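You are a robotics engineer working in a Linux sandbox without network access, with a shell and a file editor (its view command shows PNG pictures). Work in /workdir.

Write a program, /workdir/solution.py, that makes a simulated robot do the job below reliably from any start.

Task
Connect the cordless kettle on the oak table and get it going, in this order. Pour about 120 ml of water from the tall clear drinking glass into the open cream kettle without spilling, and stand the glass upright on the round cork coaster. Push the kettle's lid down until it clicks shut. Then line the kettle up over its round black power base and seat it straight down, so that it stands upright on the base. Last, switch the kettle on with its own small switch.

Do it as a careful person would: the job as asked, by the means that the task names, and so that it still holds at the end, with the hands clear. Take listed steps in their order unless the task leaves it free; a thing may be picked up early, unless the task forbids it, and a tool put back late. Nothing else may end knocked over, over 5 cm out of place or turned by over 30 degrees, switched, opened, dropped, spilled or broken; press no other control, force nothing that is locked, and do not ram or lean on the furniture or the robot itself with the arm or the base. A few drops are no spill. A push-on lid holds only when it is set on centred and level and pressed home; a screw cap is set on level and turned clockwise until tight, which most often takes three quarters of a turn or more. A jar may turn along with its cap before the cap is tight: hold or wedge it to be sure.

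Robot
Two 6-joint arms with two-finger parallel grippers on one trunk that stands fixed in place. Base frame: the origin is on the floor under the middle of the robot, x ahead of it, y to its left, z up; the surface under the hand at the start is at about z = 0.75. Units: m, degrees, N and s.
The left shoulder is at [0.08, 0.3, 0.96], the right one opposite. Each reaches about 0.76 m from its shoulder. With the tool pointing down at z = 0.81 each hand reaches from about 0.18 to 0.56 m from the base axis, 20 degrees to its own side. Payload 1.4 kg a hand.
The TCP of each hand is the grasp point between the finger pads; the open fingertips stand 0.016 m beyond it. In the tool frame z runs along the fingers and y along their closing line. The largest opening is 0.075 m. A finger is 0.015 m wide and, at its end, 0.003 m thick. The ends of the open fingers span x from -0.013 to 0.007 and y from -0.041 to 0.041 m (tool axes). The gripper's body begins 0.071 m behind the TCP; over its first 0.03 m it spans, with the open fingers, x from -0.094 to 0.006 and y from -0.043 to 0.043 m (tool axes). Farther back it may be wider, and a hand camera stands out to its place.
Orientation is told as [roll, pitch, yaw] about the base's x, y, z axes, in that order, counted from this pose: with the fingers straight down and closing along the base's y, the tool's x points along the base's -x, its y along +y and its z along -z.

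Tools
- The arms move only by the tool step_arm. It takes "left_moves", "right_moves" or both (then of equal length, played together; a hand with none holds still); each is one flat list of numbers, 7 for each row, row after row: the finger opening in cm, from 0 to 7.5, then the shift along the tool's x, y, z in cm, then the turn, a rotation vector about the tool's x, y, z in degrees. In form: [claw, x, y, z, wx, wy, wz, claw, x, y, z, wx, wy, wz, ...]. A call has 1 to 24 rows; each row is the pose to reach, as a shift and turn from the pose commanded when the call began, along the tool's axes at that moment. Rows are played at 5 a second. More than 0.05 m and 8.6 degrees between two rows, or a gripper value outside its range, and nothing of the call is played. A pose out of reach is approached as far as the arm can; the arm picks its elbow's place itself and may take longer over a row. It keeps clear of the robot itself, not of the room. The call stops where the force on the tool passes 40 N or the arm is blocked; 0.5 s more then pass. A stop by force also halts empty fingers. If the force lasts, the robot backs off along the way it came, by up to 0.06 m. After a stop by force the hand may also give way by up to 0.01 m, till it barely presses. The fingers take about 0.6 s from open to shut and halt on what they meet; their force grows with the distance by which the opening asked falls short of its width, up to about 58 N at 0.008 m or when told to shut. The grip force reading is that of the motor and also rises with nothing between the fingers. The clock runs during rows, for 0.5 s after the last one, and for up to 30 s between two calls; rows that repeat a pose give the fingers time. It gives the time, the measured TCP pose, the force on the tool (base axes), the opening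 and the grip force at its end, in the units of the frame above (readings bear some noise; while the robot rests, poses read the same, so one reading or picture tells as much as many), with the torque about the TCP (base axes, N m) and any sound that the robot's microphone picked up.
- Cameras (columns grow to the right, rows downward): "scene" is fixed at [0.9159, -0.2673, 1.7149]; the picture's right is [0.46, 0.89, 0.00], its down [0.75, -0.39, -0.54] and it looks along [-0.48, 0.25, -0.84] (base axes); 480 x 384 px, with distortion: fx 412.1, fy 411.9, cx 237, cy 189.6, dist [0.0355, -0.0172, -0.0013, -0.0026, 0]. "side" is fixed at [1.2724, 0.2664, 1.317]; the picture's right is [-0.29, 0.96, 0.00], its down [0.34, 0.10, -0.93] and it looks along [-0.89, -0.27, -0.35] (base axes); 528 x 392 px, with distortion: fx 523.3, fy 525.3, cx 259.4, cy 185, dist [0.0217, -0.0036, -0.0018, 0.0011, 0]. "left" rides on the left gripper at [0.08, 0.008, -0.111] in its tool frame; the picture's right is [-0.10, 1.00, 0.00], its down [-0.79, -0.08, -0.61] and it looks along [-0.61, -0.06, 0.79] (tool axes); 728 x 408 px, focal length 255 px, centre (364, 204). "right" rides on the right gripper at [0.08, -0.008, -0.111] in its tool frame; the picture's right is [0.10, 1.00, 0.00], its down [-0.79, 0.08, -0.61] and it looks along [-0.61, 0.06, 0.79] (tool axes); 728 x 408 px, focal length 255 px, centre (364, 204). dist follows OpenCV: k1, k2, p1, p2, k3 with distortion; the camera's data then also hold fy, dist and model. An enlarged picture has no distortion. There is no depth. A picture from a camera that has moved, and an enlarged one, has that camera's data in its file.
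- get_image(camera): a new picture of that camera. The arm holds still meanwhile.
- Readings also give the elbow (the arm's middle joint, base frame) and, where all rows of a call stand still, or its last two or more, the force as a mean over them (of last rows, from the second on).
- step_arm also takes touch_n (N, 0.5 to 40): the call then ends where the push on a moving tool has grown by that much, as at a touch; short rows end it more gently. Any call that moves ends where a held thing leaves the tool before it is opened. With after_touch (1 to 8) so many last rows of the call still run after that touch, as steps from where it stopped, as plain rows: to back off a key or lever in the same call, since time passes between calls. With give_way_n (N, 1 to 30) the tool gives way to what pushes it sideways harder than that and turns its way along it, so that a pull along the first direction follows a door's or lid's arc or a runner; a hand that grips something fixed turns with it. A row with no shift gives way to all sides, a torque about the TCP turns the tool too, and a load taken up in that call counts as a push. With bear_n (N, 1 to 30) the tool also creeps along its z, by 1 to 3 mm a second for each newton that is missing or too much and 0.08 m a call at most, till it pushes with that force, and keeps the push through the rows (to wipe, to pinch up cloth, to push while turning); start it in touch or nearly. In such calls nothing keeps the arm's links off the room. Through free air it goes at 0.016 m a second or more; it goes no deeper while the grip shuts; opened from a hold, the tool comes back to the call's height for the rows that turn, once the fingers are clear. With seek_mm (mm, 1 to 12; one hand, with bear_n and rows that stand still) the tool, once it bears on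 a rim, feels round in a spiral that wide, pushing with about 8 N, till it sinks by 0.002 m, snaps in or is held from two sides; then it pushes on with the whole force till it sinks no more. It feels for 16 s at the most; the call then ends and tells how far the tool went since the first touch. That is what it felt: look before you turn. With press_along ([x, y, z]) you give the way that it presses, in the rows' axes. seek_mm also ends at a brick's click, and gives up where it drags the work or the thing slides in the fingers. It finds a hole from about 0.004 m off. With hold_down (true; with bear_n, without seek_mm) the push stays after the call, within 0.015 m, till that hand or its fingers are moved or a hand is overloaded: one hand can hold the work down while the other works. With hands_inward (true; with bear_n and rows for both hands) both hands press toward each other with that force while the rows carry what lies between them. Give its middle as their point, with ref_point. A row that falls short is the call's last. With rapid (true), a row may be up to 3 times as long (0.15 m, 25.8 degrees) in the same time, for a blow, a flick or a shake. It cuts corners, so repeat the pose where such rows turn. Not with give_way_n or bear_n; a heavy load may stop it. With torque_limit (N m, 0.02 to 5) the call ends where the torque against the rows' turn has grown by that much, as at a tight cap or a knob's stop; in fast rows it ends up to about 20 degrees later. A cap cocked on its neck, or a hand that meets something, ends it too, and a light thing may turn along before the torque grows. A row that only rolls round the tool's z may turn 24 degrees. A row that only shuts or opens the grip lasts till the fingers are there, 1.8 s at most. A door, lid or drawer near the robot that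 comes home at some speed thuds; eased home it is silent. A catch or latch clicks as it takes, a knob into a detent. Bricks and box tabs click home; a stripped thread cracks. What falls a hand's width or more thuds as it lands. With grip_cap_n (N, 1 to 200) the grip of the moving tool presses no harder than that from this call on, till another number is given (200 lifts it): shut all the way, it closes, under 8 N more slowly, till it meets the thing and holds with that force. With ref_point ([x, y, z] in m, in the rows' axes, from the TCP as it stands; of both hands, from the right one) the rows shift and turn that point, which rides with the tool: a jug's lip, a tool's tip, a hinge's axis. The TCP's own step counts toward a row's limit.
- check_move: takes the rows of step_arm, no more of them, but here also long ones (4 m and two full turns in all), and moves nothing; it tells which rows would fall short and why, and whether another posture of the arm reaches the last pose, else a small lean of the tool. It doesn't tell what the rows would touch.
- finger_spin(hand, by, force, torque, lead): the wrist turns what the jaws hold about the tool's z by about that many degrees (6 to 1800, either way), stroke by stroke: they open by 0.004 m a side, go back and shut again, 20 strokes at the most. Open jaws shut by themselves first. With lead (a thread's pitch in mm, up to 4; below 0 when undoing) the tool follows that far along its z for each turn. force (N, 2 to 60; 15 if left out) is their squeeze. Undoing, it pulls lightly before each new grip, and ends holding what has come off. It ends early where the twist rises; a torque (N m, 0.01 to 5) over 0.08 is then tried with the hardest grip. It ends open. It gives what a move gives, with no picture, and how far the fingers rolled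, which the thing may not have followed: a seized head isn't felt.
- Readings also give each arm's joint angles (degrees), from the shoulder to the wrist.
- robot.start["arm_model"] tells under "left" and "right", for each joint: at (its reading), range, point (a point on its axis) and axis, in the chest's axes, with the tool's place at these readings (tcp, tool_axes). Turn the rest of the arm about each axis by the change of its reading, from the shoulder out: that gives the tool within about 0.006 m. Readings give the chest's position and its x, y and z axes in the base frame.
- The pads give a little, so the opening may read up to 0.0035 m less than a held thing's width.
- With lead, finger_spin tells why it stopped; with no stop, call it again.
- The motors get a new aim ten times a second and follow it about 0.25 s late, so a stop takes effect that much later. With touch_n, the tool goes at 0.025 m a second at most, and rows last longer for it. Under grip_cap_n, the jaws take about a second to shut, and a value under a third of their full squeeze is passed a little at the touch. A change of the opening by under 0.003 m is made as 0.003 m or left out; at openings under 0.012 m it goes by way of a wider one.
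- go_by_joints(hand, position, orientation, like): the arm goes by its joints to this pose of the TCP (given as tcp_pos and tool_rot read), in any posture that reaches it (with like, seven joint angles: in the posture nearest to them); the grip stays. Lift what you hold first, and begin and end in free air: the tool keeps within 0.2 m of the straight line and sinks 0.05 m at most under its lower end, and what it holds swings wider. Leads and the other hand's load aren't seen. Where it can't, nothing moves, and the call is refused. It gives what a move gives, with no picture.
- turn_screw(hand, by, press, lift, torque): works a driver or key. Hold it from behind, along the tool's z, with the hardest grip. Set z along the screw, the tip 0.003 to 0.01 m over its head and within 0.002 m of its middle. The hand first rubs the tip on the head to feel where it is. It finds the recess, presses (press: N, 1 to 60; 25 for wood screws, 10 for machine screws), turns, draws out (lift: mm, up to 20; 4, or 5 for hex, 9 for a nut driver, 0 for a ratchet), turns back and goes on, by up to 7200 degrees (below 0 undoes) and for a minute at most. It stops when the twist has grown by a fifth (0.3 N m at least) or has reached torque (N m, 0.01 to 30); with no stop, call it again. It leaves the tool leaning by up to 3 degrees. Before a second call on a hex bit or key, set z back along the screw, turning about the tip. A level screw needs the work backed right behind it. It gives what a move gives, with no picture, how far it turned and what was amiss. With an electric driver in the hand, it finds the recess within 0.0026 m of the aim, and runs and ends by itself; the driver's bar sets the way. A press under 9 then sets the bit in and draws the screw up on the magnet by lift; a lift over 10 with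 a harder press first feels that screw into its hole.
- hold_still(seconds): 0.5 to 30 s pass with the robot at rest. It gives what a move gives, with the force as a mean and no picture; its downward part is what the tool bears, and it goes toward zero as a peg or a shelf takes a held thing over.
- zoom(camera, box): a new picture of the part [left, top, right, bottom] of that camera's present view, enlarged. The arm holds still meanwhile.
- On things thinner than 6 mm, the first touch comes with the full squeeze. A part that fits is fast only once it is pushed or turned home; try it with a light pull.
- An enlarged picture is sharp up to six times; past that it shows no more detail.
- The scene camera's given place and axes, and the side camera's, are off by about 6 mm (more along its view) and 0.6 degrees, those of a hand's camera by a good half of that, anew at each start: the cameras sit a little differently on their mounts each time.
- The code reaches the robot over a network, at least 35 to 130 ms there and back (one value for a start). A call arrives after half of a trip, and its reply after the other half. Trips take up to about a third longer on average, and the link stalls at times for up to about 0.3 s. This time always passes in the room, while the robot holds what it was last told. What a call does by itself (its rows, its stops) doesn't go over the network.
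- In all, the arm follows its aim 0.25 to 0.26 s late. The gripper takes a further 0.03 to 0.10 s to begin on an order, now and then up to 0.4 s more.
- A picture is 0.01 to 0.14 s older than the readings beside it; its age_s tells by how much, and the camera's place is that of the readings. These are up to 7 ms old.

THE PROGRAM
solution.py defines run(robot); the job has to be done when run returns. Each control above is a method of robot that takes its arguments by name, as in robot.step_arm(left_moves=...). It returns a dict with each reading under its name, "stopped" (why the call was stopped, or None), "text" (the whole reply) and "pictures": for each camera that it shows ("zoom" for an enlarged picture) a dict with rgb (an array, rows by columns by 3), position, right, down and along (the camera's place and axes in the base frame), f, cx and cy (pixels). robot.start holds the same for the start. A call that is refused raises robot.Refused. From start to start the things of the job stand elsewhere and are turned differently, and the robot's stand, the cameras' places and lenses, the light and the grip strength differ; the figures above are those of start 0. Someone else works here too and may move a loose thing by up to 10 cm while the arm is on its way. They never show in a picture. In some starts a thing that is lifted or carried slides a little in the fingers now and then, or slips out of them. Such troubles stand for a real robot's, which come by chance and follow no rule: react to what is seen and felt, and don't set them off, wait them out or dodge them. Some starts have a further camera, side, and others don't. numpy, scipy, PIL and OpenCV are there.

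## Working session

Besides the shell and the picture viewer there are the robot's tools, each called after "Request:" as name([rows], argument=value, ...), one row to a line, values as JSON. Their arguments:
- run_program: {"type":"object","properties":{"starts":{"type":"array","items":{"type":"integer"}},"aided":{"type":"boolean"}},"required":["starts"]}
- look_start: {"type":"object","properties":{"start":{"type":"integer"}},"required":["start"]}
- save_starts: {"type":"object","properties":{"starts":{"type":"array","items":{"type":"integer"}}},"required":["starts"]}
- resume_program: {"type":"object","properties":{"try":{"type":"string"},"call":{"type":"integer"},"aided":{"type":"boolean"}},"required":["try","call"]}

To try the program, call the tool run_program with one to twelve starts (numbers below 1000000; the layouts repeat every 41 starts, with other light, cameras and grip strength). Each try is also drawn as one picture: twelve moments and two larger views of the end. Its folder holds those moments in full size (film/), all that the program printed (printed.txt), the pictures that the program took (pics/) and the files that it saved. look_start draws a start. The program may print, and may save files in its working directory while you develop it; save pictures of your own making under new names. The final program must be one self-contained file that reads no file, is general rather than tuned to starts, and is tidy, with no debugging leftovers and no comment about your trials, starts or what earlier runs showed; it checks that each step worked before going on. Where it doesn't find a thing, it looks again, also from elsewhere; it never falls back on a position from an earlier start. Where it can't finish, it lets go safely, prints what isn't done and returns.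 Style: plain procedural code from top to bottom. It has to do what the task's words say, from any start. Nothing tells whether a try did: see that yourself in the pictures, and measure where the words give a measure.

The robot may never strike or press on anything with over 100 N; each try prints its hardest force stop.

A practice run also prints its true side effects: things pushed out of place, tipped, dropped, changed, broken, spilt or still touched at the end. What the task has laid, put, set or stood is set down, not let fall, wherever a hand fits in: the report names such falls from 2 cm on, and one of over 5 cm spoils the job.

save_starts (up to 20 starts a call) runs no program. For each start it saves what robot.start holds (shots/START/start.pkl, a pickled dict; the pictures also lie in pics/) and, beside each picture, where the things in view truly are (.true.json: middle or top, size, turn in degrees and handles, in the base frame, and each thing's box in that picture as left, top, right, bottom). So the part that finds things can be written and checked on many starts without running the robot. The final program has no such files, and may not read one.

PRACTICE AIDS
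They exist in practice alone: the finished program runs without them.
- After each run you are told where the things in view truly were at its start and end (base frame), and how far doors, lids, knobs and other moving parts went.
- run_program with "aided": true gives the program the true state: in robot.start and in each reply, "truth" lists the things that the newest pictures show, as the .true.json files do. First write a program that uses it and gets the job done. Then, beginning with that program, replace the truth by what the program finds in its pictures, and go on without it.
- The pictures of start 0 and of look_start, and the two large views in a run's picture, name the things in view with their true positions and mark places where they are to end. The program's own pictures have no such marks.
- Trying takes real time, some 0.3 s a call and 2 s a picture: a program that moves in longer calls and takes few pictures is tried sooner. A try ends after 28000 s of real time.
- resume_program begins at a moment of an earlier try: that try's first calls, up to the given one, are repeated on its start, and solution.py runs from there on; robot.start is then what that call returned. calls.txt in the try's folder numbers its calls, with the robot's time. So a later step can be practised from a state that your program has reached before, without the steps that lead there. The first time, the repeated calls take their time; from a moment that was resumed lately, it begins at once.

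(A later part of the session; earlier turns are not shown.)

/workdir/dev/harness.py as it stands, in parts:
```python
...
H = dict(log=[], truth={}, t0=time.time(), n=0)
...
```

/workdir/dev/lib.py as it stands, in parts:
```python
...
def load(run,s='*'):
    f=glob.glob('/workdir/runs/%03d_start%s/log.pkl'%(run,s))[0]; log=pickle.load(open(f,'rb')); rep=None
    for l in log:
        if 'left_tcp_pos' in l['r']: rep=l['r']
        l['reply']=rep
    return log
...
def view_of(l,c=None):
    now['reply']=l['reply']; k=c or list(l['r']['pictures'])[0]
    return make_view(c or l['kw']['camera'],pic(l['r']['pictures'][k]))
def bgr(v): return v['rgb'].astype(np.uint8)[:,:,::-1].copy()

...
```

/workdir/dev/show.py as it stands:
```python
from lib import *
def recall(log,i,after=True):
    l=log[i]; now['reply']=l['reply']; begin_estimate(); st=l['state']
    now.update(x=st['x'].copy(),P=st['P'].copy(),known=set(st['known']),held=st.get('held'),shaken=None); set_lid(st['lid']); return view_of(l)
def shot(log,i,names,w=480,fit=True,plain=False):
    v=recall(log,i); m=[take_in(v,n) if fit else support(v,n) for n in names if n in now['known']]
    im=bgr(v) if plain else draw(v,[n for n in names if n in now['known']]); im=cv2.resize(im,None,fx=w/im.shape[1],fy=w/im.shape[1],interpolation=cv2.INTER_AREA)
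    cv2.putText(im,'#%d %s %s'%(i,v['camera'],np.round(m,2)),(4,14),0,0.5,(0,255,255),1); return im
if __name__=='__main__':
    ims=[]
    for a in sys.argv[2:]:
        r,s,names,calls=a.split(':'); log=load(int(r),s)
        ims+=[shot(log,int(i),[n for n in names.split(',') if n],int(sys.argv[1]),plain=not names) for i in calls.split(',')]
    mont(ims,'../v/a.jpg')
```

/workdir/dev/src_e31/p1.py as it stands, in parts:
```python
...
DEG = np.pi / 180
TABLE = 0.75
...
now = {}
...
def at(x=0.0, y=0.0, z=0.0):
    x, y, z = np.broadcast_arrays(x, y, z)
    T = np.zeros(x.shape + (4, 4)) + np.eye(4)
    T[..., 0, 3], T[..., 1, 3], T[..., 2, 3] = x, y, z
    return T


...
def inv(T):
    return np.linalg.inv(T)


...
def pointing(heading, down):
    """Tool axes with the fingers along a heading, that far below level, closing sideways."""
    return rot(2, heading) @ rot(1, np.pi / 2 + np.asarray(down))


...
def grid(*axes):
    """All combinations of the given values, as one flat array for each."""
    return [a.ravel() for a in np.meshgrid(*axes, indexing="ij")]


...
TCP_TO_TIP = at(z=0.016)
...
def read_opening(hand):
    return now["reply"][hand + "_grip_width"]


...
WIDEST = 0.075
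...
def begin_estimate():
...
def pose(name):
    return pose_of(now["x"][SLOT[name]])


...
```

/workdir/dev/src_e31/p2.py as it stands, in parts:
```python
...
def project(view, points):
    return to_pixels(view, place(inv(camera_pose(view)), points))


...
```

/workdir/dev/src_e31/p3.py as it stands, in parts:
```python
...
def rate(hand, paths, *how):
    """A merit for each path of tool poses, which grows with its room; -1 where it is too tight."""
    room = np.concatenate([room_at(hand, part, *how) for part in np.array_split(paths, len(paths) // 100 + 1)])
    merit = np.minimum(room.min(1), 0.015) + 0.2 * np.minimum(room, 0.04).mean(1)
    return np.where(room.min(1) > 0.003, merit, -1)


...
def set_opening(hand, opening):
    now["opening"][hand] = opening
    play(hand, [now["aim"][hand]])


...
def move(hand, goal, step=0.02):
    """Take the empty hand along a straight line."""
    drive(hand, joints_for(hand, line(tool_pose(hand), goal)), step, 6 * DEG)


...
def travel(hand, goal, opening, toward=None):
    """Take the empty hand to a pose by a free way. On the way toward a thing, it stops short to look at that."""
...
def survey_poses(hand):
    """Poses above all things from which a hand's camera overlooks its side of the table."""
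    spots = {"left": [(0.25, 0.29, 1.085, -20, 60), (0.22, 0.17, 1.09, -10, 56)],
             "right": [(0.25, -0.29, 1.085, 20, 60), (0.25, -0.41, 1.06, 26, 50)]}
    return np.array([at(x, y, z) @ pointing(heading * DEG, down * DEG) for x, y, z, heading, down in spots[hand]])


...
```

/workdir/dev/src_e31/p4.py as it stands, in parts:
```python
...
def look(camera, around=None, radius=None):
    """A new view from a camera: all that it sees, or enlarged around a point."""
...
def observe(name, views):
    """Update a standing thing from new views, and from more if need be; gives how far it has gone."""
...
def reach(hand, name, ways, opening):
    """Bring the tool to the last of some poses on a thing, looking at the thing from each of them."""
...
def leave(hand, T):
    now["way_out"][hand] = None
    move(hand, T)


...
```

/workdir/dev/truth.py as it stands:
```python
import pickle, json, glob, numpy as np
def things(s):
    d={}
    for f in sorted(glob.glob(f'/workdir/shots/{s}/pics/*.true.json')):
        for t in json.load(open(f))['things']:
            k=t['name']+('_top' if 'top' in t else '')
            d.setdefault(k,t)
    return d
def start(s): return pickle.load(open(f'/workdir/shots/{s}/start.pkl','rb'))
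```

```bash
cd /workdir; cat src/p3.py
```

```text
# ---------------------------------------------------------------- clearance

BULK = {"glass": (GLASS_RADIUS, GLASS_HEIGHT), "coaster": (0.05, COASTER_HEIGHT),
        "base": (0.091, BASE_RIM), "bowl": (0.046, 0.095)}
CENTRE = {"glass": (0, 0, 0.06), "kettle": (0.01, 0, 0.09)}
SHELL = {"glass": rings(*[(GLASS_RADIUS, z) for z in np.linspace(0, GLASS_HEIGHT, 7)], count=8),
         "kettle": np.vstack([rings((0.079, 0), (0.076, 0.06), (0.069, 0.12), (0.061, 0.196), count=14),
                              HANDLE_PATH + [HANDLE_RADIUS, 0, 0], [(-0.076, 0, 0.19)],
                              place(SWITCH, np.array([(0.014, -0.012, 0), (0.014, 0.012, 0)]))])}


def from_cylinder(points, radius, low, high):
    out = np.hypot(points[..., 0], points[..., 1]) - radius
    over = np.maximum(low - points[..., 2], points[..., 2] - high)
    return np.hypot(np.maximum(out, 0), np.maximum(over, 0)) + np.minimum(np.maximum(out, over), 0)


def from_segment(points, a, b):
    a, b = np.array(a), np.array(b)
    share = np.clip((points - a) @ (b - a) / np.sum((b - a) ** 2), 0, 1)
    return np.linalg.norm(points - a - share[..., None] * (b - a), axis=-1)


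def from_thing(name, T, points):
    points = place(inv(T), points)
    if name != "kettle":
        return from_cylinder(points, BULK[name][0], 0, BULK[name][1])
    on_lid = place(inv(lid_pose(now["lid"])), points)
    gaps = [from_cylinder(points, np.interp(points[..., 2], [0.03, 0.196], [0.078, 0.06]), 0, KETTLE_HEIGHT),
            from_segment(points, (-0.05, 0, 0.183), (-0.064, 0, 0.188)) - 0.012,
            from_segment(points, SWITCH[:3, 3] * [0.6, 0.6, 1], SWITCH[:3, 3]) - 0.013,
            np.maximum(from_cylinder(on_lid, 0.0585, 0.192, 0.204), -0.042 - on_lid[..., 0]),
            from_cylinder(on_lid + [0.011, 0, 0], 0.013, 0.2, 0.226)]
    bends = HANDLE_PATH[[0, 2, 4, 5, 7, 9]]
    return np.min(gaps + [from_segment(points, a, b) - HANDLE_RADIUS for a, b in zip(bends, bends[1:])], 0)


def from_arm(hand, q, points):
    _, elbow, wrist, tool = [stand(hand) @ T for T in links(hand, q)]
    hub, palm, camera = place(tool, np.array([(-0.0442, 0, -0.1664), (-0.0442, 0, -0.07), (0.087, 0, -0.119)]))
    shoulder, elbow, wrist, tool = [T[:3, 3] for T in (arm_root(hand), elbow, wrist, tool)]
    limbs = [(shoulder, elbow, 0.055), (elbow, wrist, 0.05), (wrist, hub, 0.06),
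             (hub, palm, 0.07), (palm, tool, 0.05), (palm, camera, 0.03)]
    return np.min([from_segment(points, a, b) - radius for a, b, radius in limbs], 0)


def from_room(hand, points):
    """Distance from the trunk, the wall with its plugs, the table's crowded ends and the other arm."""
    x, y, z = np.moveaxis(points, -1, 0)
    wall, other = now["wall"], other_hand(hand)
    return np.min([np.maximum(x - 0.166, z - 0.857), np.hypot(x - 0.01, y) - 0.045,
                   from_cylinder(np.stack([x - 0.06, np.abs(y) - 0.3, z], -1), 0.064, 0.8, 0.995),
                   wall - y, from_segment(points, (0.3, wall - 0.015, 0.89), (0.8, wall - 0.015, 0.89)) - 0.03,
                   np.max([y + 0.49, z - 0.97, 0.27 - x], 0), np.max([0.7 - x, z - 0.9, 0.05 - y], 0),
                   from_arm(other, true_joints(other), points)], 0)


def other_hand(hand):
    return "left" if hand == "right" else "right"


def margin(hand, q, opening, touching=None, grip=None, weight=0.0):
    """The least room that an arm has at true joint angles, to things and to its joints' ends.

    The fingers may touch the thing named. With a grip, the tool's pose on it, that thing rides along.
    """
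    tool = tool_at(hand, q)
    centres, radii = arm_balls(hand, q)
    fingers = place(tool, np.vstack([finger_points(opening, side) for side in (-1, 1)]))
    points = np.concatenate([centres[..., 2:, :], fingers], -2)
    radii = np.r_[radii[2:], np.zeros(fingers.shape[-2])]
    gaps = [points[..., 2] - TABLE - radii]
    if grip is not None:
        points = np.concatenate([points, place(tool @ inv(grip), SHELL[touching])], -2)
        radii = np.r_[radii, np.zeros(len(SHELL[touching]))]
    gaps.append(from_room(hand, points) - radii)
    for name in now["known"]:
        if name != touching:
            gaps.append(from_thing(name, pose(name), points) - radii)
        elif grip is None:
            gaps.append(from_thing(name, pose(name), points[..., radii > 0, :]) - radii[radii > 0])
    turns = joint_room(q - joint_zeros(hand))
    if weight:
        turns = np.minimum(turns, joint_room(q - joint_zeros(hand) - weight * sag_of(hand, q, touching, grip)))
    for shunned in now["shunned"][hand]:
        turns = np.minimum(turns, np.linalg.norm(q - shunned, axis=-1) - 12 * DEG)
    return np.minimum(np.concatenate(gaps, -1).min(-1), 0.008 + 0.2 * turns)


def sag_of(hand, q, name, grip):
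    return sag_per_newton(hand, q, place(inv(grip), np.array([CENTRE[name]]))[0])


def sinkage(hand, poses, name, grip, weight):
    """How far the tool trails its aim when it carries a thing at these poses."""
    q = joints_for(hand, poses @ grip)
    lag = tool_at(hand, q - weight * sag_of(hand, q, name, grip)) - tool_at(hand, q)
    return np.linalg.norm(lag[..., :3, 3], axis=-1)


def room_at(hand, poses, *how):
    return margin(hand, joints_for(hand, poses), *how)


def supposing(name, T, plan, *arguments):
    """What a plan gives if a thing stood at T."""
    kept, now["x"] = now["x"], now["x"].copy()
    now["x"][SLOT[name]] = six_of(T)
    result = plan(*arguments)
    now["x"] = kept
    return result


def rate(hand, paths, *how):
    """A merit for each path of tool poses, which grows with its room; -1 where it is too tight."""
    room = np.concatenate([room_at(hand, part, *how) for part in np.array_split(paths, len(paths) // 100 + 1)])
    merit = np.minimum(room.min(1), 0.015) + 0.2 * np.minimum(room, 0.04).mean(1)
    return np.where(room.min(1) > 0.003, merit, -1)


# ---------------------------------------------------------------- moving

FINGERS_DOWN = np.diag([-1.0, 1.0, -1.0])


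def call(name, **arguments):
    reply = getattr(now["robot"], name)(**arguments)
    if "left_tcp_pos" in reply:
        now["reply"] = reply
    now["clicks"] += sum("heard" in words and "click" in words for words in reply["text"].splitlines())
    return reply


def read_pose(hand):
    T = at(*now["reply"][hand + "_tcp_pos"])
    T[:3, :3] = Rotation.from_euler("xyz", now["reply"][hand + "_tool_rot"], True).as_matrix() @ FINGERS_DOWN
    return T


def play(hand, aims):
    """Send commanded poses as the rows of one call."""
    first = now["aim"][hand]
    rows = [np.r_[100 * now["opening"][hand], 100 * (inv(first) @ T)[:3, 3], turn_between(first, T) / DEG]
            for T in aims]
    reply = call("step_arm", **{hand + "_moves": np.concatenate(rows).tolist()})
    now["aim"][hand] = aims[-1]
    if reply["stopped"]:
        now["shunned"][hand] += [true_joints(hand)] * ("blocked" in reply["stopped"])
        now["aim"][hand], now["trim"][hand] = read_pose(hand), np.zeros(6)
        take_up_aim(hand)
        raise RuntimeError(f"the {hand} arm stopped: {reply['stopped']}")
    return "would meet" not in reply["text"]


def set_opening(hand, opening):
    now["opening"][hand] = opening
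    play(hand, [now["aim"][hand]])


def drive(hand, path, step=0.04, angle=8 * DEG, sag=0.0):
    """Take an arm through true joint angles, easing in and out and aiming off by its trim and sag."""
    path = np.atleast_2d(path)
    now["wanted"][hand] = path[-1]
    path = np.vstack([solve_arm(hand, now["aim"][hand]), path - joint_zeros(hand) + now["trim"][hand] - sag])
    fine = np.linspace(0, len(path) - 1, 20 * len(path))
    path = np.array([np.interp(fine, np.arange(len(path)), column) for column in path.T]).T
    poses = links(hand, path)[3]
    steps = inv(poses[:-1]) @ poses[1:]
    rows = np.r_[0, np.cumsum(np.maximum(np.linalg.norm(steps[:, :3, 3], axis=1) / step,
                                         Rotation.from_matrix(steps[:, :3, :3]).magnitude() / angle))]
    calls = int(rows[-1] / 22) + 1
    count = int(rows[-1] / calls) + 3
    speeds = np.minimum(np.minimum(np.arange(count) + 1, count - np.arange(count)), 3)
    for done in range(calls):
        marks = (done + np.cumsum(speeds) / speeds.sum()) * rows[-1] / calls
        free = play(hand, links(hand, np.array([np.interp(marks, rows, column) for column in path.T]).T)[3])
    if not free and np.linalg.norm(tool_at(hand, now["wanted"][hand]) - tool_pose(hand), axis=0)[3] > 0.02:
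        now["shunned"][hand].append(now["wanted"][hand])
        take_up_aim(hand)
        raise RuntimeError(f"the {hand} arm comes too near to the robot")


def move(hand, goal, step=0.02):
    """Take the empty hand along a straight line."""
    drive(hand, joints_for(hand, line(tool_pose(hand), goal)), step, 6 * DEG)


def learn_trim(hand):
    """From now on aim off by what the last move has fallen short; gives that shortfall at the TCP."""
    lacking = now["wanted"][hand] - true_joints(hand)
    now["trim"][hand] = now["trim"][hand] + np.clip(lacking, -2.5 * DEG, 2.5 * DEG)
    return np.linalg.norm(tool_at(hand, now["wanted"][hand])[:3, 3] - tool_pose(hand)[:3, 3])


def take_up_aim(hand):
    """Make sure that the pose which the robot holds as commanded is the one that is noted here."""
    T, q, held = read_pose(hand), read_joints(hand), now["held"]
    if holds(hand) and still_held():
        T = links(hand, np.clip(q - held["weight"] * sag_of(hand, q, held["name"], held["grip"]), LOWEST, HIGHEST))[3]
    turns = Rotation.from_matrix(T[:3, :3] @ FINGERS_DOWN).as_euler("xyz", True)
    call("go_by_joints", hand=hand, position=T[:3, 3].tolist(), orientation=turns.tolist(),
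         like=list(now["reply"][hand + "_joint angles"]))
    now["aim"][hand] = T


def route(hand, nodes):
    """The cheapest way by straight joint moves from the first node to the second; tight spots cost dearly."""
    opening = max(now["opening"][hand], read_opening(hand))
    room = margin(hand, nodes, opening)
    least = min(0.015, room[:2].min() - 0.003)
    nodes = nodes[room >= least]
    a, b = np.triu_indices(len(nodes), 1)
    shares = np.linspace(0, 1, 18)[:, None]
    between = nodes[a, None] + shares * (nodes[b] - nodes[a])[:, None]
    room = np.concatenate([margin(hand, part, opening) for part in np.array_split(between, len(a) // 100 + 1)])
    lengths = np.linalg.norm((nodes[b] - nodes[a]) * [1, 1, 1, 0.5, 0.5, 0.3], axis=1)
    costs = np.zeros((len(nodes), len(nodes)))
    costs[a, b] = (room.min(1) >= least) * (0.1 + lengths * (1 + np.mean((0.04 / np.maximum(room, 0.008)) ** 2, 1)))
    next_node = dijkstra(costs, directed=False, indices=1, return_predecessors=True)[1]
    order = [0]
    while order[-1] > 1 or len(order) == 1:
        order.append(next_node[order[-1]])
    return nodes[order[1:]] if order[-1] == 1 else None


def travel(hand, goal, opening, toward=None):
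    """Take the empty hand to a pose by a free way. On the way toward a thing, it stops short to look at that."""
    for _ in range(2):
        present, wanted = [margin(hand, true_joints(hand), width) for width in (read_opening(hand), opening)]
        if present < 0.002 or wanted < min(0.01, present - 0.002):
            back_off(hand, opening)
    now["opening"][hand], now["trim"][hand] = opening, np.zeros(6)
    ends = np.array([tool_pose(hand), goal])
    nearby = [at(z=up) @ ends @ at(z=-back) for up, back in ((0, 0), (0.06, 0), (0, 0.06), (0.08, 0.06), (0.16, 0.04))]
    poses = np.concatenate(nearby + [survey_poses(hand)])
    x, y, z, heading, down = np.random.default_rng(0).uniform(
        (0.2, -0.1, 1.0, -1.6, 0.2), (0.55, 0.42, 1.25, 0.8, 1.2), (30, 5)).T
    aloft = at(x, y * HANDS[hand], z) @ pointing(heading * HANDS[hand], down)
    for nodes in (poses, np.concatenate([poses, aloft])):
        way = route(hand, joints_for(hand, nodes))
        if way is not None:
            break
    else:
        raise RuntimeError(f"the {hand} arm finds no free way")
    for start, q in zip([true_joints(hand), *way], way):
        leg = np.linspace(start, q, 30)
        near = np.linalg.norm(tool_at(hand, leg)[:, :3, 3] - goal[:3, 3], axis=1) < 0.11
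        if toward and near.any():
            drive(hand, leg[near.argmax()])
            look_again(hand, toward)
            toward = None
        drive(hand, q)
    if np.linalg.norm(read_pose(hand)[:3, 3] - now["aim"][hand][:3, 3]) > 0.02:
        take_up_aim(hand)
        drive(hand, way[-1])


def back_off(hand, opening):
    """Draw the hand some centimetres away from what it is at, to where its fingers can take this opening."""
    T = tool_pose(hand)
    level = unit(T[:3, 2] * [1, 1, 0])
    ways = [-T[:3, 2], -level, (0, 0, 1), unit([0, 0, 1] - level), unit([0, 0, 2.5] - level)]
    poses = at(*np.moveaxis(np.array(ways)[:, None] * np.linspace(0.012, 0.06, 5)[:, None], -1, 0)) @ T
    room = room_at(hand, poses, read_opening(hand))
    merit = 4 * np.minimum(room, 0.012).mean(1) + np.minimum(room[:, -1], 0.02)
    move(hand, poses[np.argmax(merit + np.minimum(room_at(hand, poses[:, -1], opening), 0.03)), -1])


def survey_poses(hand):
    """Poses above all things from which a hand's camera overlooks its side of the table."""
    spots = {"left": [(0.25, 0.29, 1.085, -20, 60), (0.22, 0.17, 1.09, -10, 56)],
             "right": [(0.25, -0.29, 1.085, 20, 60), (0.25, -0.41, 1.06, 26, 50)]}
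    return np.array([at(x, y, z) @ pointing(heading * DEG, down * DEG) for x, y, z, heading, down in spots[hand]])


def rise(hand):
    """Lift a hand straight up from where it starts, tipping it no more than its wrist needs."""
    T = tool_pose(hand)
    for height in (T[2, 3] + 0.07, 1.02):
        poses = at(*T[:2, 3], height) @ pointing(0, np.arange(90, 50, -3) * DEG)
        move(hand, poses[np.argmax(joint_room(joints_for(hand, poses)) > 0)], 0.04)
    take_up_aim(hand)
    drive(hand, joints_for(hand, survey_poses(hand)[0]))
```

```bash
cd /workdir/dev; cat u3.py | head -30; python - <<'E'
from truth import *
for s in range(41):
    th=things(s); b=th['kettle base']; c=th.get('kettle base cord'); p=th.get('kettle plug')
    if s==0: print(c); print(p)
    y=(b['yaw']+360)%360
    if 175<y<345 and p: print(s,'base',np.round(b['centre'][:2],3),'yaw %.0f'%b['yaw'],'plug-base',np.round(np.array(p['centre'][:2])-b['centre'][:2],3),'cord-base',c and np.round(np.array(c['centre'])-[*b['centre'][:2],0.75],3),c and c.get('size'))
E
```

```text
from show import *
ims=[]
for r,s in ((27,20),(21,0),(22,14),(22,25),(22,31),(21,3)):
    log=load(r,s); i=11
    st=log[18]['state']; now['reply']=log[i]['reply']; begin_estimate(); now.update(x=st['x'].copy(),P=st['P'].copy(),known=set(st['known']),shaken=None); v=view_of(log[i])
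    u=project(v,(pose('base')@at(0,0.02,0.02))[None,:3,3])[0].astype(int)
    im=np.pad((255*(bgr(v)/255.)**0.6).astype(np.uint8),((100,100),(100,100),(0,0)))[u[1]+30:u[1]+170,u[0]:u[0]+200][::-1,::-1]; ims.append(cv2.resize(im,None,fx=2.4,fy=2.4,interpolation=cv2.INTER_CUBIC))
    t=log[-1]['truth']; k=t['kettle']; print(r,s,'tilt',k['tilt'],'foot',k['foot_top_z'],'base',t['kettle base']['centre'],t['kettle base']['yaw'],log[11]['truth'].get('kettle base cord'))
cv2.imwrite('../v/a.jpg',np.vstack([np.hstack(ims[:3]),np.hstack(ims[3:])]))
{'name': 'kettle base cord', 'centre': [0.451, 0.4, 0.79], 'corners': [[0.42, 0.496, 0.853], [0.506, 0.305, 0.76], [0.514, 0.311, 0.753], [0.42, 0.497, 0.86]], 'top_z': 0.86, 'box': [381, 141, 661, 207]}
{'name': 'kettle plug', 'centre': [0.42, 0.508, 0.89], 'size': [0.036, 0.04, 0.043], 'yaw': 0.0, 'tilt': 90, 'foot_top_z': [0.87, 0.91], 'box': [651, 194, 728, 283]}
0 base [0.431 0.361] yaw -53 plug-base [-0.011  0.147] cord-base [0.02  0.039 0.04 ] None
3 base [0.431 0.411] yaw -150 plug-base [-0.011  0.147] cord-base [-0.05   0.03   0.041] None
12 base [0.538 0.299] yaw -146 plug-base [-0.118  0.159] cord-base [-0.096  0.031  0.039] None
14 base [0.431 0.411] yaw -111 plug-base [-0.011  0.147] cord-base [-0.005  0.023  0.043] None
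15 base [0.458 0.318] yaw -162 plug-base [-0.038  0.14 ] cord-base [-0.076  0.034  0.036] None
19 base [0.398 0.327] yaw -166 plug-base [-0.028  0.181] cord-base [-0.065  0.058  0.041] None
20 base [0.531 0.311] yaw -105 plug-base [-0.011  0.147] cord-base [-0.001  0.023  0.043] None
21 base [0.495 0.259] yaw -164 plug-base [-0.075  0.199] cord-base [-0.085  0.063  0.039] None
23 base [0.486 0.306] yaw 180 plug-base [-0.116  0.202] cord-base [-0.115  0.078  0.035] None
25 base [0.481 0.361] yaw -89 plug-base [-0.011  0.147] cord-base [0.03  0.019 0.049] None
28 base [0.503 0.34 ] yaw -170 plug-base [-0.133  0.168] cord-base [-0.122  0.053  0.032] None
31 base [0.531 0.311] yaw -103 plug-base [-0.011  0.147] cord-base [0.    0.024 0.043] None
36 base [0.519 0.401] yaw -174 plug-base [-0.099  0.157] cord-base [-0.111  0.052  0.03 ] None
38 base [0.431 0.411] yaw -33 plug-base [-0.011  0.147] cord-base [0.056 0.079 0.029] NoneTraceback (most recent call last):
  File "<stdin>", line 3, in <module>
KeyError: 'kettle base'
```

```bash
cd /workdir; grep -n "^TABLE\|BASE_\|TCP_TO_TIP =\|^def pointing\|^def finger_points\|^def resting\|^def touches_base" -A0 src/p1.py src/p2.py; grep -n "^def pointing" -A6 src/p1.py; grep -n "^def finger_points" -A8 src/p1.py; cat dev/harness.py | head -70; cat dev/mk.sh
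```

```text
src/p1.py:13:TABLE = 0.75
--
src/p1.py:64:def pointing(heading, down):
--
src/p1.py:115:TCP_TO_TIP = at(z=0.016)
--
src/p1.py:192:def finger_points(opening, side):
--
src/p1.py:209:BASE_RADIUS, BASE_SEAT, BASE_RIM = 0.0895, 0.017, 0.023
--
src/p1.py:249:            "base": [part(rings((0.0902, 0.0026), (BASE_RADIUS, BASE_RIM)), DARK)],
--
src/p1.py:304:def resting(name, x, y, yaw):
--
src/p1.py:311:        past_rim, away = np.hypot(dx, dy) - BASE_RADIUS, np.arctan2(dy, dx)
src/p1.py:312:        lean = np.arctan2(BASE_RIM, past_rim + KETTLE_RADIUS) * (past_rim > 0) * (past_rim < KETTLE_RADIUS)
src/p1.py:313:        height = np.where(past_rim > 0, KETTLE_RADIUS * np.sin(lean), BASE_SEAT + 0.002)
--
src/p1.py:318:def touches_base(T):
--
src/p1.py:320:    gap = min(apart(T, pose("base")) - KETTLE_RADIUS, apart(T @ SWITCH, pose("base")) - 0.016) - BASE_RADIUS
64:def pointing(heading, down):
65-    """Tool axes with the fingers along a heading, that far below level, closing sideways."""
66-    return rot(2, heading) @ rot(1, np.pi / 2 + np.asarray(down))
67-
68-
69-def yaw_of(T):
70-    return np.arctan2(T[..., 1, 0], T[..., 0, 0])
192:def finger_points(opening, side):
193-    return np.array([(x, side * (opening / 2 + y), z) for z, low, high, thick in FINGER_CUTS
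194-                     for x in np.linspace(low, high, int((high - low) / 0.03) + 2) for y in (0, thick)])
195-
196-
197-def arm_balls(hand, q):
198-    """Centres and radii of the balls that cover an arm, without its fingers."""
199-    groups = LINK_BALLS + [np.vstack([HAND_BACK, PALM])]
200-    centres = [place(stand(hand) @ T, balls[:, :3]) for T, balls in zip(links(hand, q), groups)]


# ======== development harness (not part of the final program)
import pickle, time, traceback, zlib
np.set_printoptions(precision=3, suppress=True, linewidth=200)
H = dict(log=[], truth={}, t0=time.time(), n=0)
TN = {'kettle': 'kettle', 'base': 'kettle base', 'coaster': 'coaster', 'glass': 'tall glass', 'bowl': 'sugar bowl'}
def note_truth(r):
    for t in r.get("truth") or []:
        H["truth"][t["name"] + ("_top" if "top" in t else "")] = dict(t, n=H['n'])
def slim(r):
    r = {k: v for k, v in r.items() if k != 'truth'}
    if r.get('pictures'):
        r['pictures'] = {c: dict(p, rgb=cv2.imencode('.png', np.asarray(p['rgb'], np.uint8))[1].tobytes()) for c, p in r['pictures'].items()}
    return r
class Spy:
    def __init__(s, robot):
        s.r = robot; s.start = robot.start; s.Refused = robot.Refused; note_truth(robot.start)
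        H['log'].append(dict(name='start', kw={}, r=slim(robot.start), truth=dict(H['truth'])))
    def __getattr__(s, name):
        def f(**kw):
            r = getattr(s.r, name)(**kw); H['n'] += 1; note_truth(r)
            H['log'].append(dict(name=name, kw=kw, r=slim(r), truth=dict(H['truth']), aim=dict(now.get('aim', {})), wanted=dict(now.get('wanted', {})),
                state={k: (now[k].copy() if hasattr(now[k], 'copy') else now[k]) for k in ('x', 'P', 'known', 'lid', 'held') if k in now} if r.get('pictures') else dict(x=now['x'].copy())))
            odd = [l for l in r['text'].split('\n') if l.startswith('heard') or 'out of reach' in l]
            if odd or r.get('stopped'): say('!!', r.get('stopped') or '', odd)
            return r
        return f
TR = []
def say(*a): TR.append('#%d %.0fs ' % (H['n'], now['reply']['time']) + ' '.join(map(str, a)))
def terr(name):
    t = H['truth'].get(TN[name])
    if t is None or name not in now['known']: return ''
    c = (pose(name) @ (at(0.0315, 0, 0.1) if name == 'kettle' else at(z=0.088 * (name == 'glass'))))[:3, 3]
    return 'est %s y%.0f t%.1f | true err %s foot %.3f y%.0f t%.1f age %d' % (pose(name)[:3, 3], yaw_of(pose(name)) / DEG, tilt_of(pose(name)) / DEG, ((c - t['centre'])[:2] * 1000).round(), t['foot_top_z'][0], t['yaw'], t['tilt'], H['n'] - t['n'])
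MER = []
def wrapf(fn, show):
    f = globals()[fn]
    def g(*a, **k):
        if fn in ('observe', 'observe_held', 'find', 'see_lid'): del MER[:]
        try: r = f(*a, **k)
        except Exception as e: say(fn, 'RAISED', repr(e)[:150], ' '.join(MER) if fn[0] == 'o' else ''); raise
        t = show(r, *a)
        if t is not None: say(fn, t)
        return r
    globals()[fn] = g
def gr(): g = now['held']['grip']; return 'grip %s down %.1f roll %.1f w %.4f' % ((g[:3, 3] * 1000).round(), -np.arcsin(g[2, 2]) / DEG, np.arcsin(g[2, 1]) / DEG, read_opening(now['held']['hand']))
wrapf('take_in', lambda r, v, n: MER.append('%s:%.2f' % (v['camera'][:2], r)) if n != 'fingers' else None)
wrapf('find', lambda r, n, *a: '%s %s %s %s' % (n, r, ' '.join(MER[-8:]), terr(n)))
wrapf('observe', lambda r, n, *a: '%s %.0fmm %s %s' % (n, r * 1000, ' '.join(MER[:5]), terr(n)))
wrapf('observe_held', lambda r, *a: '%s %s %s' % (' '.join(MER), gr(), terr(now['held']['name'])))
wrapf('see_lid', lambda r, *a: '%.0f' % (now['lid'] / DEG))
wrapf('grasp', lambda r, h, n, *a: '%s %s %s' % (h, n, gr()))
wrapf('let_go', lambda r: '')
wrapf('learn_trim', lambda r, h: '%.0fmm %s' % (r * 1000, (now['trim'][h] / DEG).round(1)))
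wrapf('water_level', lambda r, v, *a: '%s %.1f clear %.2f' % (v['camera'], r[0] * 1000, r[1]))
wrapf('tip_glass', lambda r, *a: '%s tipped %.1f predicted %.1f' % ((np.array(a) / DEG).round(1), now['tipped'] / DEG, 1000 * now['level']))
wrapf('level_in_hand', lambda r, *a: '%.1f (expected %.1f)' % (1000 * r, 1000 * a[0]))
wrapf('rim_between_fingers', lambda r, *a: 'grip %.0f clear %.2f' % (1000 * (now['held']['grip'][2, 3] + GLASS_HEIGHT - r[0]), r[1]) if r[1] > 0.12 else None)
wrapf('lamp_is_lit', lambda r: str(r))
wrapf('carry', lambda r, *a: 'W %.1f lag %.0fmm %s' % (now['held']['weight'], 1000 * np.linalg.norm(read_pose(now['held']['hand'])[:3, 3] - now['aim'][now['held']['hand']][:3, 3]), terr(now['held']['name'])))
wrapf('press_until_click', lambda r, *a: str(r))
real_run = run
def run(robot):
    try: real_run(Spy(robot))
    except Exception: traceback.print_exc(file=__import__('sys').stdout)
    finally:
        pickle.dump(H['log'], open('log.pkl', 'wb')); open('trace.txt', 'w').write('\n'.join(TR) + '\n'); print('calls', H['n'], 'sim', now['reply']['time'], 'real %.0f cpu %.0f MB %d' % (time.time() - H['t0'], time.process_time(), __import__('resource').getrusage(0).ru_maxrss >> 10))
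#!/bin/bash
cd /workdir; if [ "$1" = final ]; then cat src/p[1-9].py > solution.py; else cat src/p[1-9].py "$@" dev/harness.py > solution.py; fi; python -c "import ast;ast.parse(open('solution.py').read())"; wc -l solution.py
```

```bash
cd /workdir/dev; cat > t_cord0.py <<'E'
from show import *
ims=[]
for r,s in ((27,20),(21,0),(22,14),(22,25),(22,31),(21,3)):
    log=load(r,s); i=11
    st=log[18]['state']; now['reply']=log[i]['reply']; begin_estimate(); now.update(x=st['x'].copy(),P=st['P'].copy(),known=set(st['known']),shaken=None); v=view_of(log[i])
    B=pose('base')[:3,3]; n=400
    yy,xx=np.meshgrid(np.linspace(0.16,-0.14,n),np.linspace(0.15,-0.15,n))
    u=project(v,np.c_[B[0]+xx.ravel(),B[1]+yy.ravel(),np.full(n*n,0.772)]).astype(np.float32).reshape(n,n,2)
    im=cv2.remap((255*(bgr(v)/255.)**0.6).astype(np.uint8),u[...,0],u[...,1],cv2.INTER_CUBIC)
    cv2.circle(im,(int(0.16/0.3*n),n//2),int(0.079/0.3*n),(0,255,255),1); cv2.putText(im,str(s),(4,20),0,0.7,(0,0,255),2); ims.append(im)
    t=log[-1]['truth']; k=t['kettle']; print(r,s,'tilt',k['tilt'],'foot',k['foot_top_z'],t['kettle base']['yaw'],log[11]['truth'].get('kettle base cord')['corners'])
cv2.imwrite('../v/a.jpg',np.vstack([np.hstack(ims[:3]),np.hstack(ims[3:])]))
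E
python t_cord0.py
```

```text
27 20 tilt 5 foot [0.758, 0.978] -104.0 [[0.52, 0.447, 0.86], [0.542, 0.218, 0.756], [0.553, 0.226, 0.756], [0.52, 0.447, 0.86]]
21 0 tilt 4 foot [0.76, 0.973] -55.0 [[0.42, 0.496, 0.853], [0.506, 0.305, 0.76], [0.514, 0.311, 0.753], [0.42, 0.497, 0.86]]
22 14 tilt 6 foot [0.759, 0.98] -113.0 [[0.42, 0.547, 0.86], [0.432, 0.318, 0.756], [0.444, 0.324, 0.756], [0.42, 0.547, 0.86]]
22 25 tilt 5 foot [0.759, 0.976] -83.0 [[0.47, 0.497, 0.86], [0.53, 0.267, 0.763], [0.536, 0.272, 0.775], [0.47, 0.497, 0.86]]
22 31 tilt 6 foot [0.758, 0.978] -103.0 [[0.52, 0.447, 0.86], [0.545, 0.218, 0.757], [0.556, 0.226, 0.757], [0.52, 0.447, 0.86]]
21 3 tilt 2 foot [0.764, 0.969] -150.0 [[0.355, 0.338, 0.765], [0.394, 0.336, 0.758], [0.42, 0.547, 0.86], [0.42, 0.547, 0.86]]
```

View /workdir/v/a.jpg

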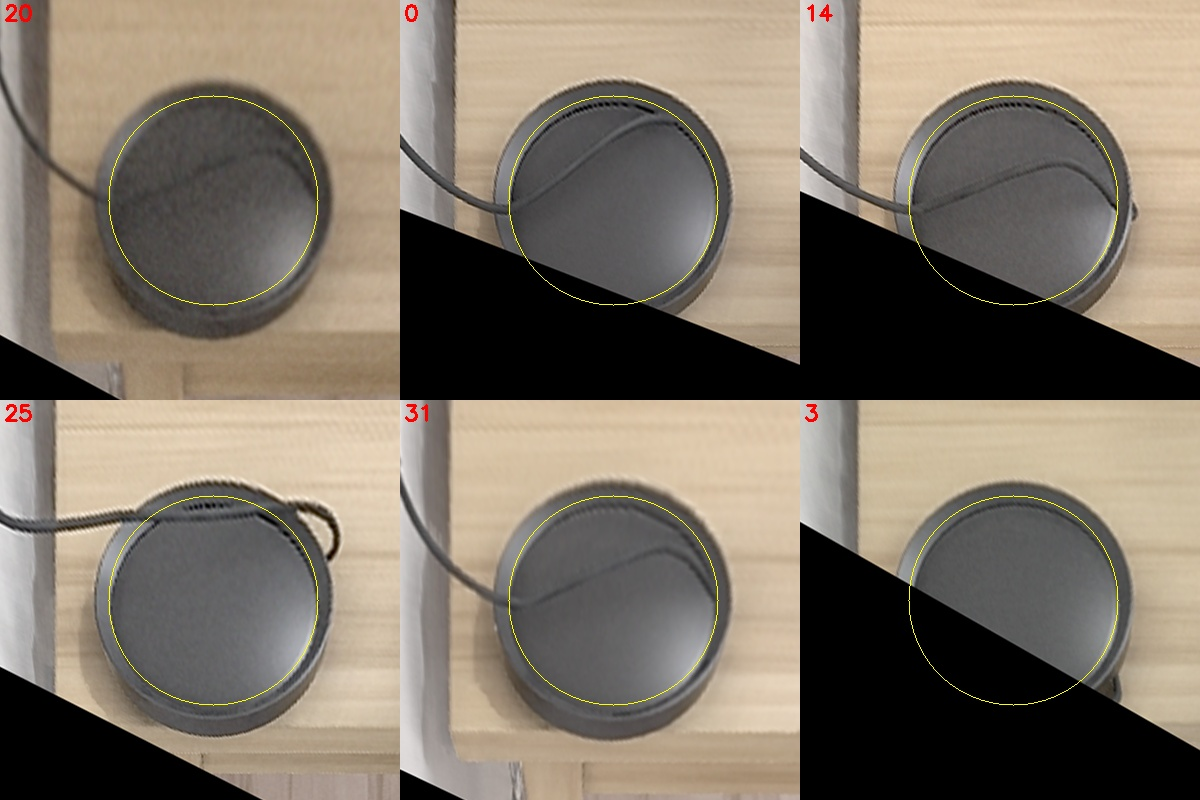

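```bash
cd /workdir; cat > dev/x_cord.py <<'E'
# dev only: try to lay the cord beside the base (its place is taken from the truth)
def cord_state(words):
    look("left")
    b, c = H['truth']['kettle base'], H['truth']['kettle base cord']
    print(words, 'base', b['centre'], b['yaw'], 'tilt', b['tilt'], 'cord', np.array(c['centre']) - [*b['centre'][:2], 0.75])
def move_cord():
    cord_state('before')
    yaw = H['truth']['kettle base']['yaw']
    side = 1 if yaw > -95 else -1
    x = 0.02 if -120 < yaw < -95 else 0.045 * side
    B = at(*pose("base")[:2, 3], TABLE)
    spots = np.array([(x, 0, 0.09), (x, 0, 0.045), (x, 0, 0.0195), (x, 0, 0.04), (side * 0.07, 0, 0.04), (side * 0.104, 0, 0.036), (side * 0.106, 0, 0.012), (side * 0.106, 0, 0.08)])
    heading, down = grid(np.array([60, 75, 90, 105, -60, -75, -90, -105]) * DEG, np.array([50, 60, 70, 80, 90]) * DEG)
    paths = B @ at(*spots.T) @ pointing(heading, down)[:, None] @ inv(TCP_TO_TIP)
    merits = rate("left", paths, 0.03, "base")
    best = np.argmax(merits - 0.002 * np.abs(np.cos(heading)) + 0.003 * down)
    print('merit', merits[best], heading[best] / DEG, down[best] / DEG)
    if merits[best] < 0: return
    ways = inv(pose("base")) @ paths[best]
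    reach("left", "base", ways[:3], 0.05)
    set_opening("left", 0.0)
    print('gap', read_opening("left"))
    for T in ways[3:7]:
        move("left", pose("base") @ T, 0.008)
        cord_state('gap %.4f' % read_opening("left"))
    set_opening("left", 0.016)
    leave("left", pose("base") @ ways[7])
    travel("left", survey_poses("left")[0], WIDEST)
    look("left", pose("base")[:3, 3], 0.15)
    cord_state('after')
    observe("base", [look("left")])
STEPS = [("cord", move_cord, ["base"])]
E
dev/mk.sh dev/x_cord.py
```

```text
2117 solution.py
```

Request:
run_program(starts=[14,20,0,25], aided=true)

```text
start 14: the program ran to its end; ended at 60 s after 44 calls; force stops 0; side effects: none; picture: runs/064_start14/film.png
truly, at the start (base frame, m): tall glass middle [0.425, -0.142, 0.838], turned -123.0 degrees; kettle middle [0.534, 0.027, 0.848], turned -9.0 degrees; coaster middle [0.571, -0.249, 0.753], turned -95.0 degrees; kettle lid middle [0.556, 0.024, 1.006], turned to 81.8 degrees (shut 0.0, open 82.0); kettle base top [0.431, 0.411, 0.767], turned -111.0 degrees; kettle switch middle [0.543, -0.072, 0.772], turned to 0.0 degrees (shut 0.0, open 14.0); sugar bowl lid middle [0.43, -0.31, 0.826], turned 90.0 degrees; sugar bowl middle [0.43, -0.31, 0.782], turned 90.0 degrees; kettle base cord middle [0.426, 0.434, 0.793]; kettle base middle [0.431, 0.411, 0.761], turned -111.0 degrees; kettle plug middle [0.42, 0.558, 0.89], turned 0.0 degrees; water jug middle [0.45, -0.55, 0.855], turned 120.0 degrees; upholstery button middle [0.675, -0.34, 0.758], turned 90.0 degrees; upholstery button middle [0.67, -0.45, 0.758], turned 90.0 degrees; upholstery button middle [0.72, -0.4, 0.758], turned 90.0 degrees; iron plug middle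 [0.67, 0.558, 0.89], turned 0.0 degrees
truly, at the end (base frame, m): tall glass middle [0.425, -0.142, 0.838], turned -123.0 degrees; kettle middle [0.534, 0.027, 0.848], turned -9.0 degrees; coaster middle [0.571, -0.249, 0.753], turned -95.0 degrees; kettle lid middle [0.556, 0.024, 1.006], turned to 81.8 degrees (shut 0.0, open 82.0); kettle base top [0.412, 0.41, 0.767], turned -122.0 degrees; kettle switch middle [0.543, -0.072, 0.772], turned to 0.0 degrees (shut 0.0, open 14.0); sugar bowl lid middle [0.43, -0.31, 0.826], turned 90.0 degrees; sugar bowl middle [0.43, -0.31, 0.782], turned 90.0 degrees; kettle base cord middle [0.406, 0.434, 0.79]; kettle plug middle [0.42, 0.558, 0.89], turned 0.0 degrees; kettle base middle [0.412, 0.41, 0.761], turned -122.0 degrees; water jug middle [0.45, -0.55, 0.855], turned 120.0 degrees
truly, parts that move: kettle lid turns from 0 (shut) to 82 (open) degrees: 81.8 at the start, 81.8 to 81.8 on the way, 81.8 at the end; kettle switch turns from 0 (shut) to 14 (open) degrees: 0 at the start, 0 to 0 on the way, 0 at the end; dial turns from 0 (shut) to 355 (open) degrees: 0 at the start, 0 to 0 on the way, 0 at the end; iron heat dial turns from 0 (shut) to 270 (open) degrees: 0 at the start, 0 to 0 on the way, 0 at the end
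before base [0.431, 0.411, 0.761] -111.0 tilt 0 cord [-0.005  0.023  0.043]
merit 0.01751537480074836 90.0 80.0
gap 0.0
gap 0.0000 base [0.437, 0.41, 0.761] -111.0 tilt 0 cord [-0.005  0.024  0.036]
gap 0.0000 base [0.417, 0.411, 0.761] -121.0 tilt 0 cord [-0.01   0.025  0.039]
gap 0.0000 base [0.415, 0.411, 0.761] -121.0 tilt 0 cord [-0.008  0.025  0.039]
gap 0.0000 base [0.407, 0.411, 0.783] -120.0 tilt 20 cord [-0.006  0.024  0.05 ]
after base [0.412, 0.41, 0.761] -122.0 tilt 0 cord [-0.006  0.024  0.04 ]
All steps are done.
calls 44 sim 59.9 real 95 cpu 14 MB 277

start 20: the program ran to its end; ended at 60 s after 48 calls; force stops 0; side effects: none; picture: runs/064_start20/film.png
truly, at the start (base frame, m): tall glass middle [0.479, -0.311, 0.838], turned -97.0 degrees; kettle middle [0.52, -0.075, 0.848], turned -82.0 degrees; coaster middle [0.71, -0.348, 0.753], turned 79.0 degrees; kettle lid middle [0.523, -0.097, 1.006], turned to 81.8 degrees (shut 0.0, open 82.0); kettle base top [0.531, 0.311, 0.767], turned -105.0 degrees; kettle switch middle [0.427, -0.113, 0.772], turned to 0.0 degrees (shut 0.0, open 14.0); kettle base cord middle [0.53, 0.334, 0.793]; kettle base middle [0.531, 0.311, 0.761], turned -105.0 degrees; kettle plug middle [0.52, 0.458, 0.89], turned 0.0 degrees; water jug middle [0.55, -0.65, 0.855], turned 120.0 degrees; sugar bowl lid middle [0.53, -0.41, 0.826], turned 90.0 degrees; sugar bowl middle [0.53, -0.41, 0.782], turned 90.0 degrees; spray bottle middle [0.52, -0.86, 0.885], turned 70.0 degrees; iron plug middle [0.77, 0.458, 0.89], turned 0.0 degrees
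truly, at the end (base frame, m): tall glass middle [0.479, -0.311, 0.838], turned -97.0 degrees; kettle middle [0.52, -0.075, 0.848], turned -82.0 degrees; coaster middle [0.71, -0.348, 0.753], turned 79.0 degrees; kettle lid middle [0.523, -0.097, 1.006], turned to 81.8 degrees (shut 0.0, open 82.0); kettle base top [0.476, 0.318, 0.767], turned -133.0 degrees; kettle switch middle [0.427, -0.113, 0.772], turned to 0.0 degrees (shut 0.0, open 14.0); kettle plug middle [0.52, 0.458, 0.89], turned 0.0 degrees; kettle base cord middle [0.477, 0.341, 0.79]; kettle base middle [0.476, 0.318, 0.761], turned -133.0 degrees; sugar bowl lid middle [0.53, -0.41, 0.826], turned 90.0 degrees; sugar bowl middle [0.53, -0.41, 0.782], turned 90.0 degrees
truly, parts that move: kettle lid turns from 0 (shut) to 82 (open) degrees: 81.8 at the start, 81.8 to 81.8 on the way, 81.8 at the end; kettle switch turns from 0 (shut) to 14 (open) degrees: 0 at the start, 0 to 0 on the way, 0 at the end; iron heat dial turns from 0 (shut) to 270 (open) degrees: 0 at the start, 0 to 0 on the way, 0 at the end
before base [0.531, 0.311, 0.761] -105.0 tilt 0 cord [-0.001  0.023  0.043]
merit 0.01751537480074825 90.0 80.0
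gap 0.0043
gap 0.0043 base [0.531, 0.311, 0.761] -105.0 tilt 0 cord [0.006 0.025 0.037]
gap 0.0043 base [0.495, 0.312, 0.761] -121.0 tilt 0 cord [-0.006  0.023  0.04 ]
gap 0.0043 base [0.482, 0.315, 0.761] -130.0 tilt 0 cord [-0.009  0.023  0.041]
gap 0.0043 base [0.481, 0.315, 0.761] -130.0 tilt 0 cord [-0.006  0.023  0.038]
after base [0.476, 0.318, 0.761] -133.0 tilt 0 cord [0.001 0.023 0.04 ]
All steps are done.
calls 48 sim 59.9 real 105 cpu 15 MB 279

start 0: the program ran to its end; ended at 58 s after 44 calls; force stops 0; side effects: none; picture: runs/064_start0/film.png
truly, at the start (base frame, m): tall glass middle [0.517, -0.22, 0.838], turned -179.0 degrees; kettle middle [0.548, -0.017, 0.848], turned 136.0 degrees; coaster middle [0.619, -0.216, 0.753], turned 92.0 degrees; kettle lid middle [0.532, -0.002, 1.006], turned to 81.8 degrees (shut 0.0, open 82.0); kettle base top [0.431, 0.361, 0.767], turned -53.0 degrees; kettle switch middle [0.598, 0.069, 0.772], turned to 0.0 degrees (shut 0.0, open 14.0); sugar bowl lid middle [0.43, -0.36, 0.826], turned 90.0 degrees; sugar bowl middle [0.43, -0.36, 0.782], turned 90.0 degrees; kettle base middle [0.431, 0.361, 0.761], turned -53.0 degrees; kettle base cord middle [0.451, 0.4, 0.79]; kettle plug middle [0.42, 0.508, 0.89], turned 0.0 degrees; water jug middle [0.45, -0.6, 0.855], turned 120.0 degrees; upholstery button middle [0.675, -0.39, 0.758], turned 90.0 degrees; iron plug middle [0.67, 0.508, 0.89], turned 0.0 degrees; lid middle [0.71, -0.6, 0.839], turned 90.0 degrees; dial middle [0.6, -0.68, 0.798], turned to 0.0 degrees (shut 0.0, open 355.0)
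truly, at the end (base frame, m): tall glass middle [0.517, -0.22, 0.838], turned -179.0 degrees; kettle middle [0.548, -0.017, 0.848], turned 136.0 degrees; coaster middle [0.619, -0.216, 0.753], turned 92.0 degrees; kettle lid middle [0.532, -0.002, 1.006], turned to 81.8 degrees (shut 0.0, open 82.0); kettle base top [0.459, 0.361, 0.767], turned -57.0 degrees; kettle switch middle [0.598, 0.069, 0.772], turned to 0.0 degrees (shut 0.0, open 14.0); kettle plug middle [0.42, 0.508, 0.89], turned 0.0 degrees; sugar bowl lid middle [0.43, -0.36, 0.826], turned 90.0 degrees; sugar bowl middle [0.43, -0.36, 0.782], turned 90.0 degrees; kettle base cord middle [0.476, 0.397, 0.79]; kettle base middle [0.459, 0.361, 0.762], turned -57.0 degrees
truly, parts that move: kettle lid turns from 0 (shut) to 82 (open) degrees: 81.8 at the start, 81.8 to 81.8 on the way, 81.8 at the end; kettle switch turns from 0 (shut) to 14 (open) degrees: 0 at the start, 0 to 0 on the way, 0 at the end; dial turns from 0 (shut) to 355 (open) degrees: 0 at the start, 0 to 0 on the way, 0 at the end; iron heat dial turns from 0 (shut) to 270 (open) degrees: 0 at the start, 0 to 0 on the way, 0 at the end
before base [0.431, 0.361, 0.761] -53.0 tilt 0 cord [0.02  0.039 0.04 ]
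merit 0.017515374800748256 90.0 80.0
gap 0.0046
gap 0.0046 base [0.435, 0.363, 0.761] -62.0 tilt 0 cord [0.024 0.036 0.035]
gap 0.0043 base [0.436, 0.363, 0.761] -62.0 tilt 0 cord [0.027 0.036 0.037]
gap 0.0043 base [0.459, 0.36, 0.761] -57.0 tilt 0 cord [0.024 0.039 0.038]
gap 0.0046 base [0.459, 0.36, 0.761] -57.0 tilt 0 cord [0.023 0.039 0.036]
after base [0.459, 0.361, 0.762] -57.0 tilt 0 cord [0.017 0.036 0.04 ]
All steps are done.
calls 44 sim 58.1 real 96 cpu 17 MB 276

start 25: the program ran to its end; ended at 54 s after 50 calls; force stops 0; side effects: none; picture: runs/064_start25/film.png
truly, at the start (base frame, m): tall glass middle [0.442, -0.168, 0.838], turned -31.0 degrees; kettle middle [0.506, 0.049, 0.848], turned 10.0 degrees; coaster middle [0.623, -0.196, 0.753], turned 172.0 degrees; kettle lid middle [0.527, 0.054, 1.006], turned to 81.8 degrees (shut 0.0, open 82.0); kettle base top [0.481, 0.361, 0.767], turned -89.0 degrees; kettle switch middle [0.546, -0.042, 0.772], turned to 0.0 degrees (shut 0.0, open 14.0); sugar bowl lid middle [0.48, -0.36, 0.826], turned 90.0 degrees; sugar bowl middle [0.48, -0.36, 0.782], turned 90.0 degrees; kettle base middle [0.481, 0.361, 0.761], turned -89.0 degrees; kettle base cord middle [0.511, 0.38, 0.799]; kettle plug middle [0.47, 0.508, 0.89], turned 0.0 degrees; water jug middle [0.5, -0.6, 0.855], turned 120.0 degrees; upholstery button middle [0.725, -0.39, 0.758], turned 90.0 degrees; iron plug middle [0.72, 0.508, 0.89], turned 0.0 degrees; upholstery button middle [0.77, -0.45, 0.758], turned 90.0 degrees
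truly, at the end (base frame, m): tall glass middle [0.442, -0.168, 0.838], turned -31.0 degrees; kettle middle [0.506, 0.049, 0.848], turned 10.0 degrees; coaster middle [0.623, -0.196, 0.753], turned 172.0 degrees; kettle lid middle [0.527, 0.054, 1.006], turned to 81.8 degrees (shut 0.0, open 82.0); kettle base top [0.499, 0.387, 0.767], turned -76.0 degrees; kettle switch middle [0.546, -0.042, 0.772], turned to 0.0 degrees (shut 0.0, open 14.0); sugar bowl lid middle [0.48, -0.36, 0.826], turned 90.0 degrees; kettle plug middle [0.47, 0.508, 0.89], turned 0.0 degrees; sugar bowl middle [0.48, -0.36, 0.782], turned 90.0 degrees; kettle base middle [0.499, 0.387, 0.761], turned -76.0 degrees; kettle base cord middle [0.54, 0.407, 0.798]
truly, parts that move: kettle lid turns from 0 (shut) to 82 (open) degrees: 81.8 at the start, 81.8 to 81.8 on the way, 81.8 at the end; kettle switch turns from 0 (shut) to 14 (open) degrees: 0 at the start, 0 to 0 on the way, 0 at the end; iron heat dial turns from 0 (shut) to 270 (open) degrees: 0 at the start, 0 to 0 on the way, 0 at the end
before base [0.481, 0.361, 0.761] -89.0 tilt 0 cord [0.03  0.019 0.049]
merit 0.016139198268183406 -105.0 90.0
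gap 0.0038
gap 0.0038 base [0.468, 0.37, 0.761] -97.0 tilt 0 cord [0.037 0.012 0.052]
gap 0.0038 base [0.471, 0.376, 0.761] -92.0 tilt 0 cord [0.044 0.008 0.057]
gap 0.0038 base [0.48, 0.38, 0.761] -85.0 tilt 0 cord [0.05  0.01  0.057]
gap 0.0038 base [0.48, 0.38, 0.761] -85.0 tilt 0 cord [0.05  0.012 0.051]
after base [0.499, 0.387, 0.761] -76.0 tilt 0 cord [0.041 0.02  0.048]
All steps are done.
calls 50 sim 53.6 real 91 cpu 15 MB 275
```

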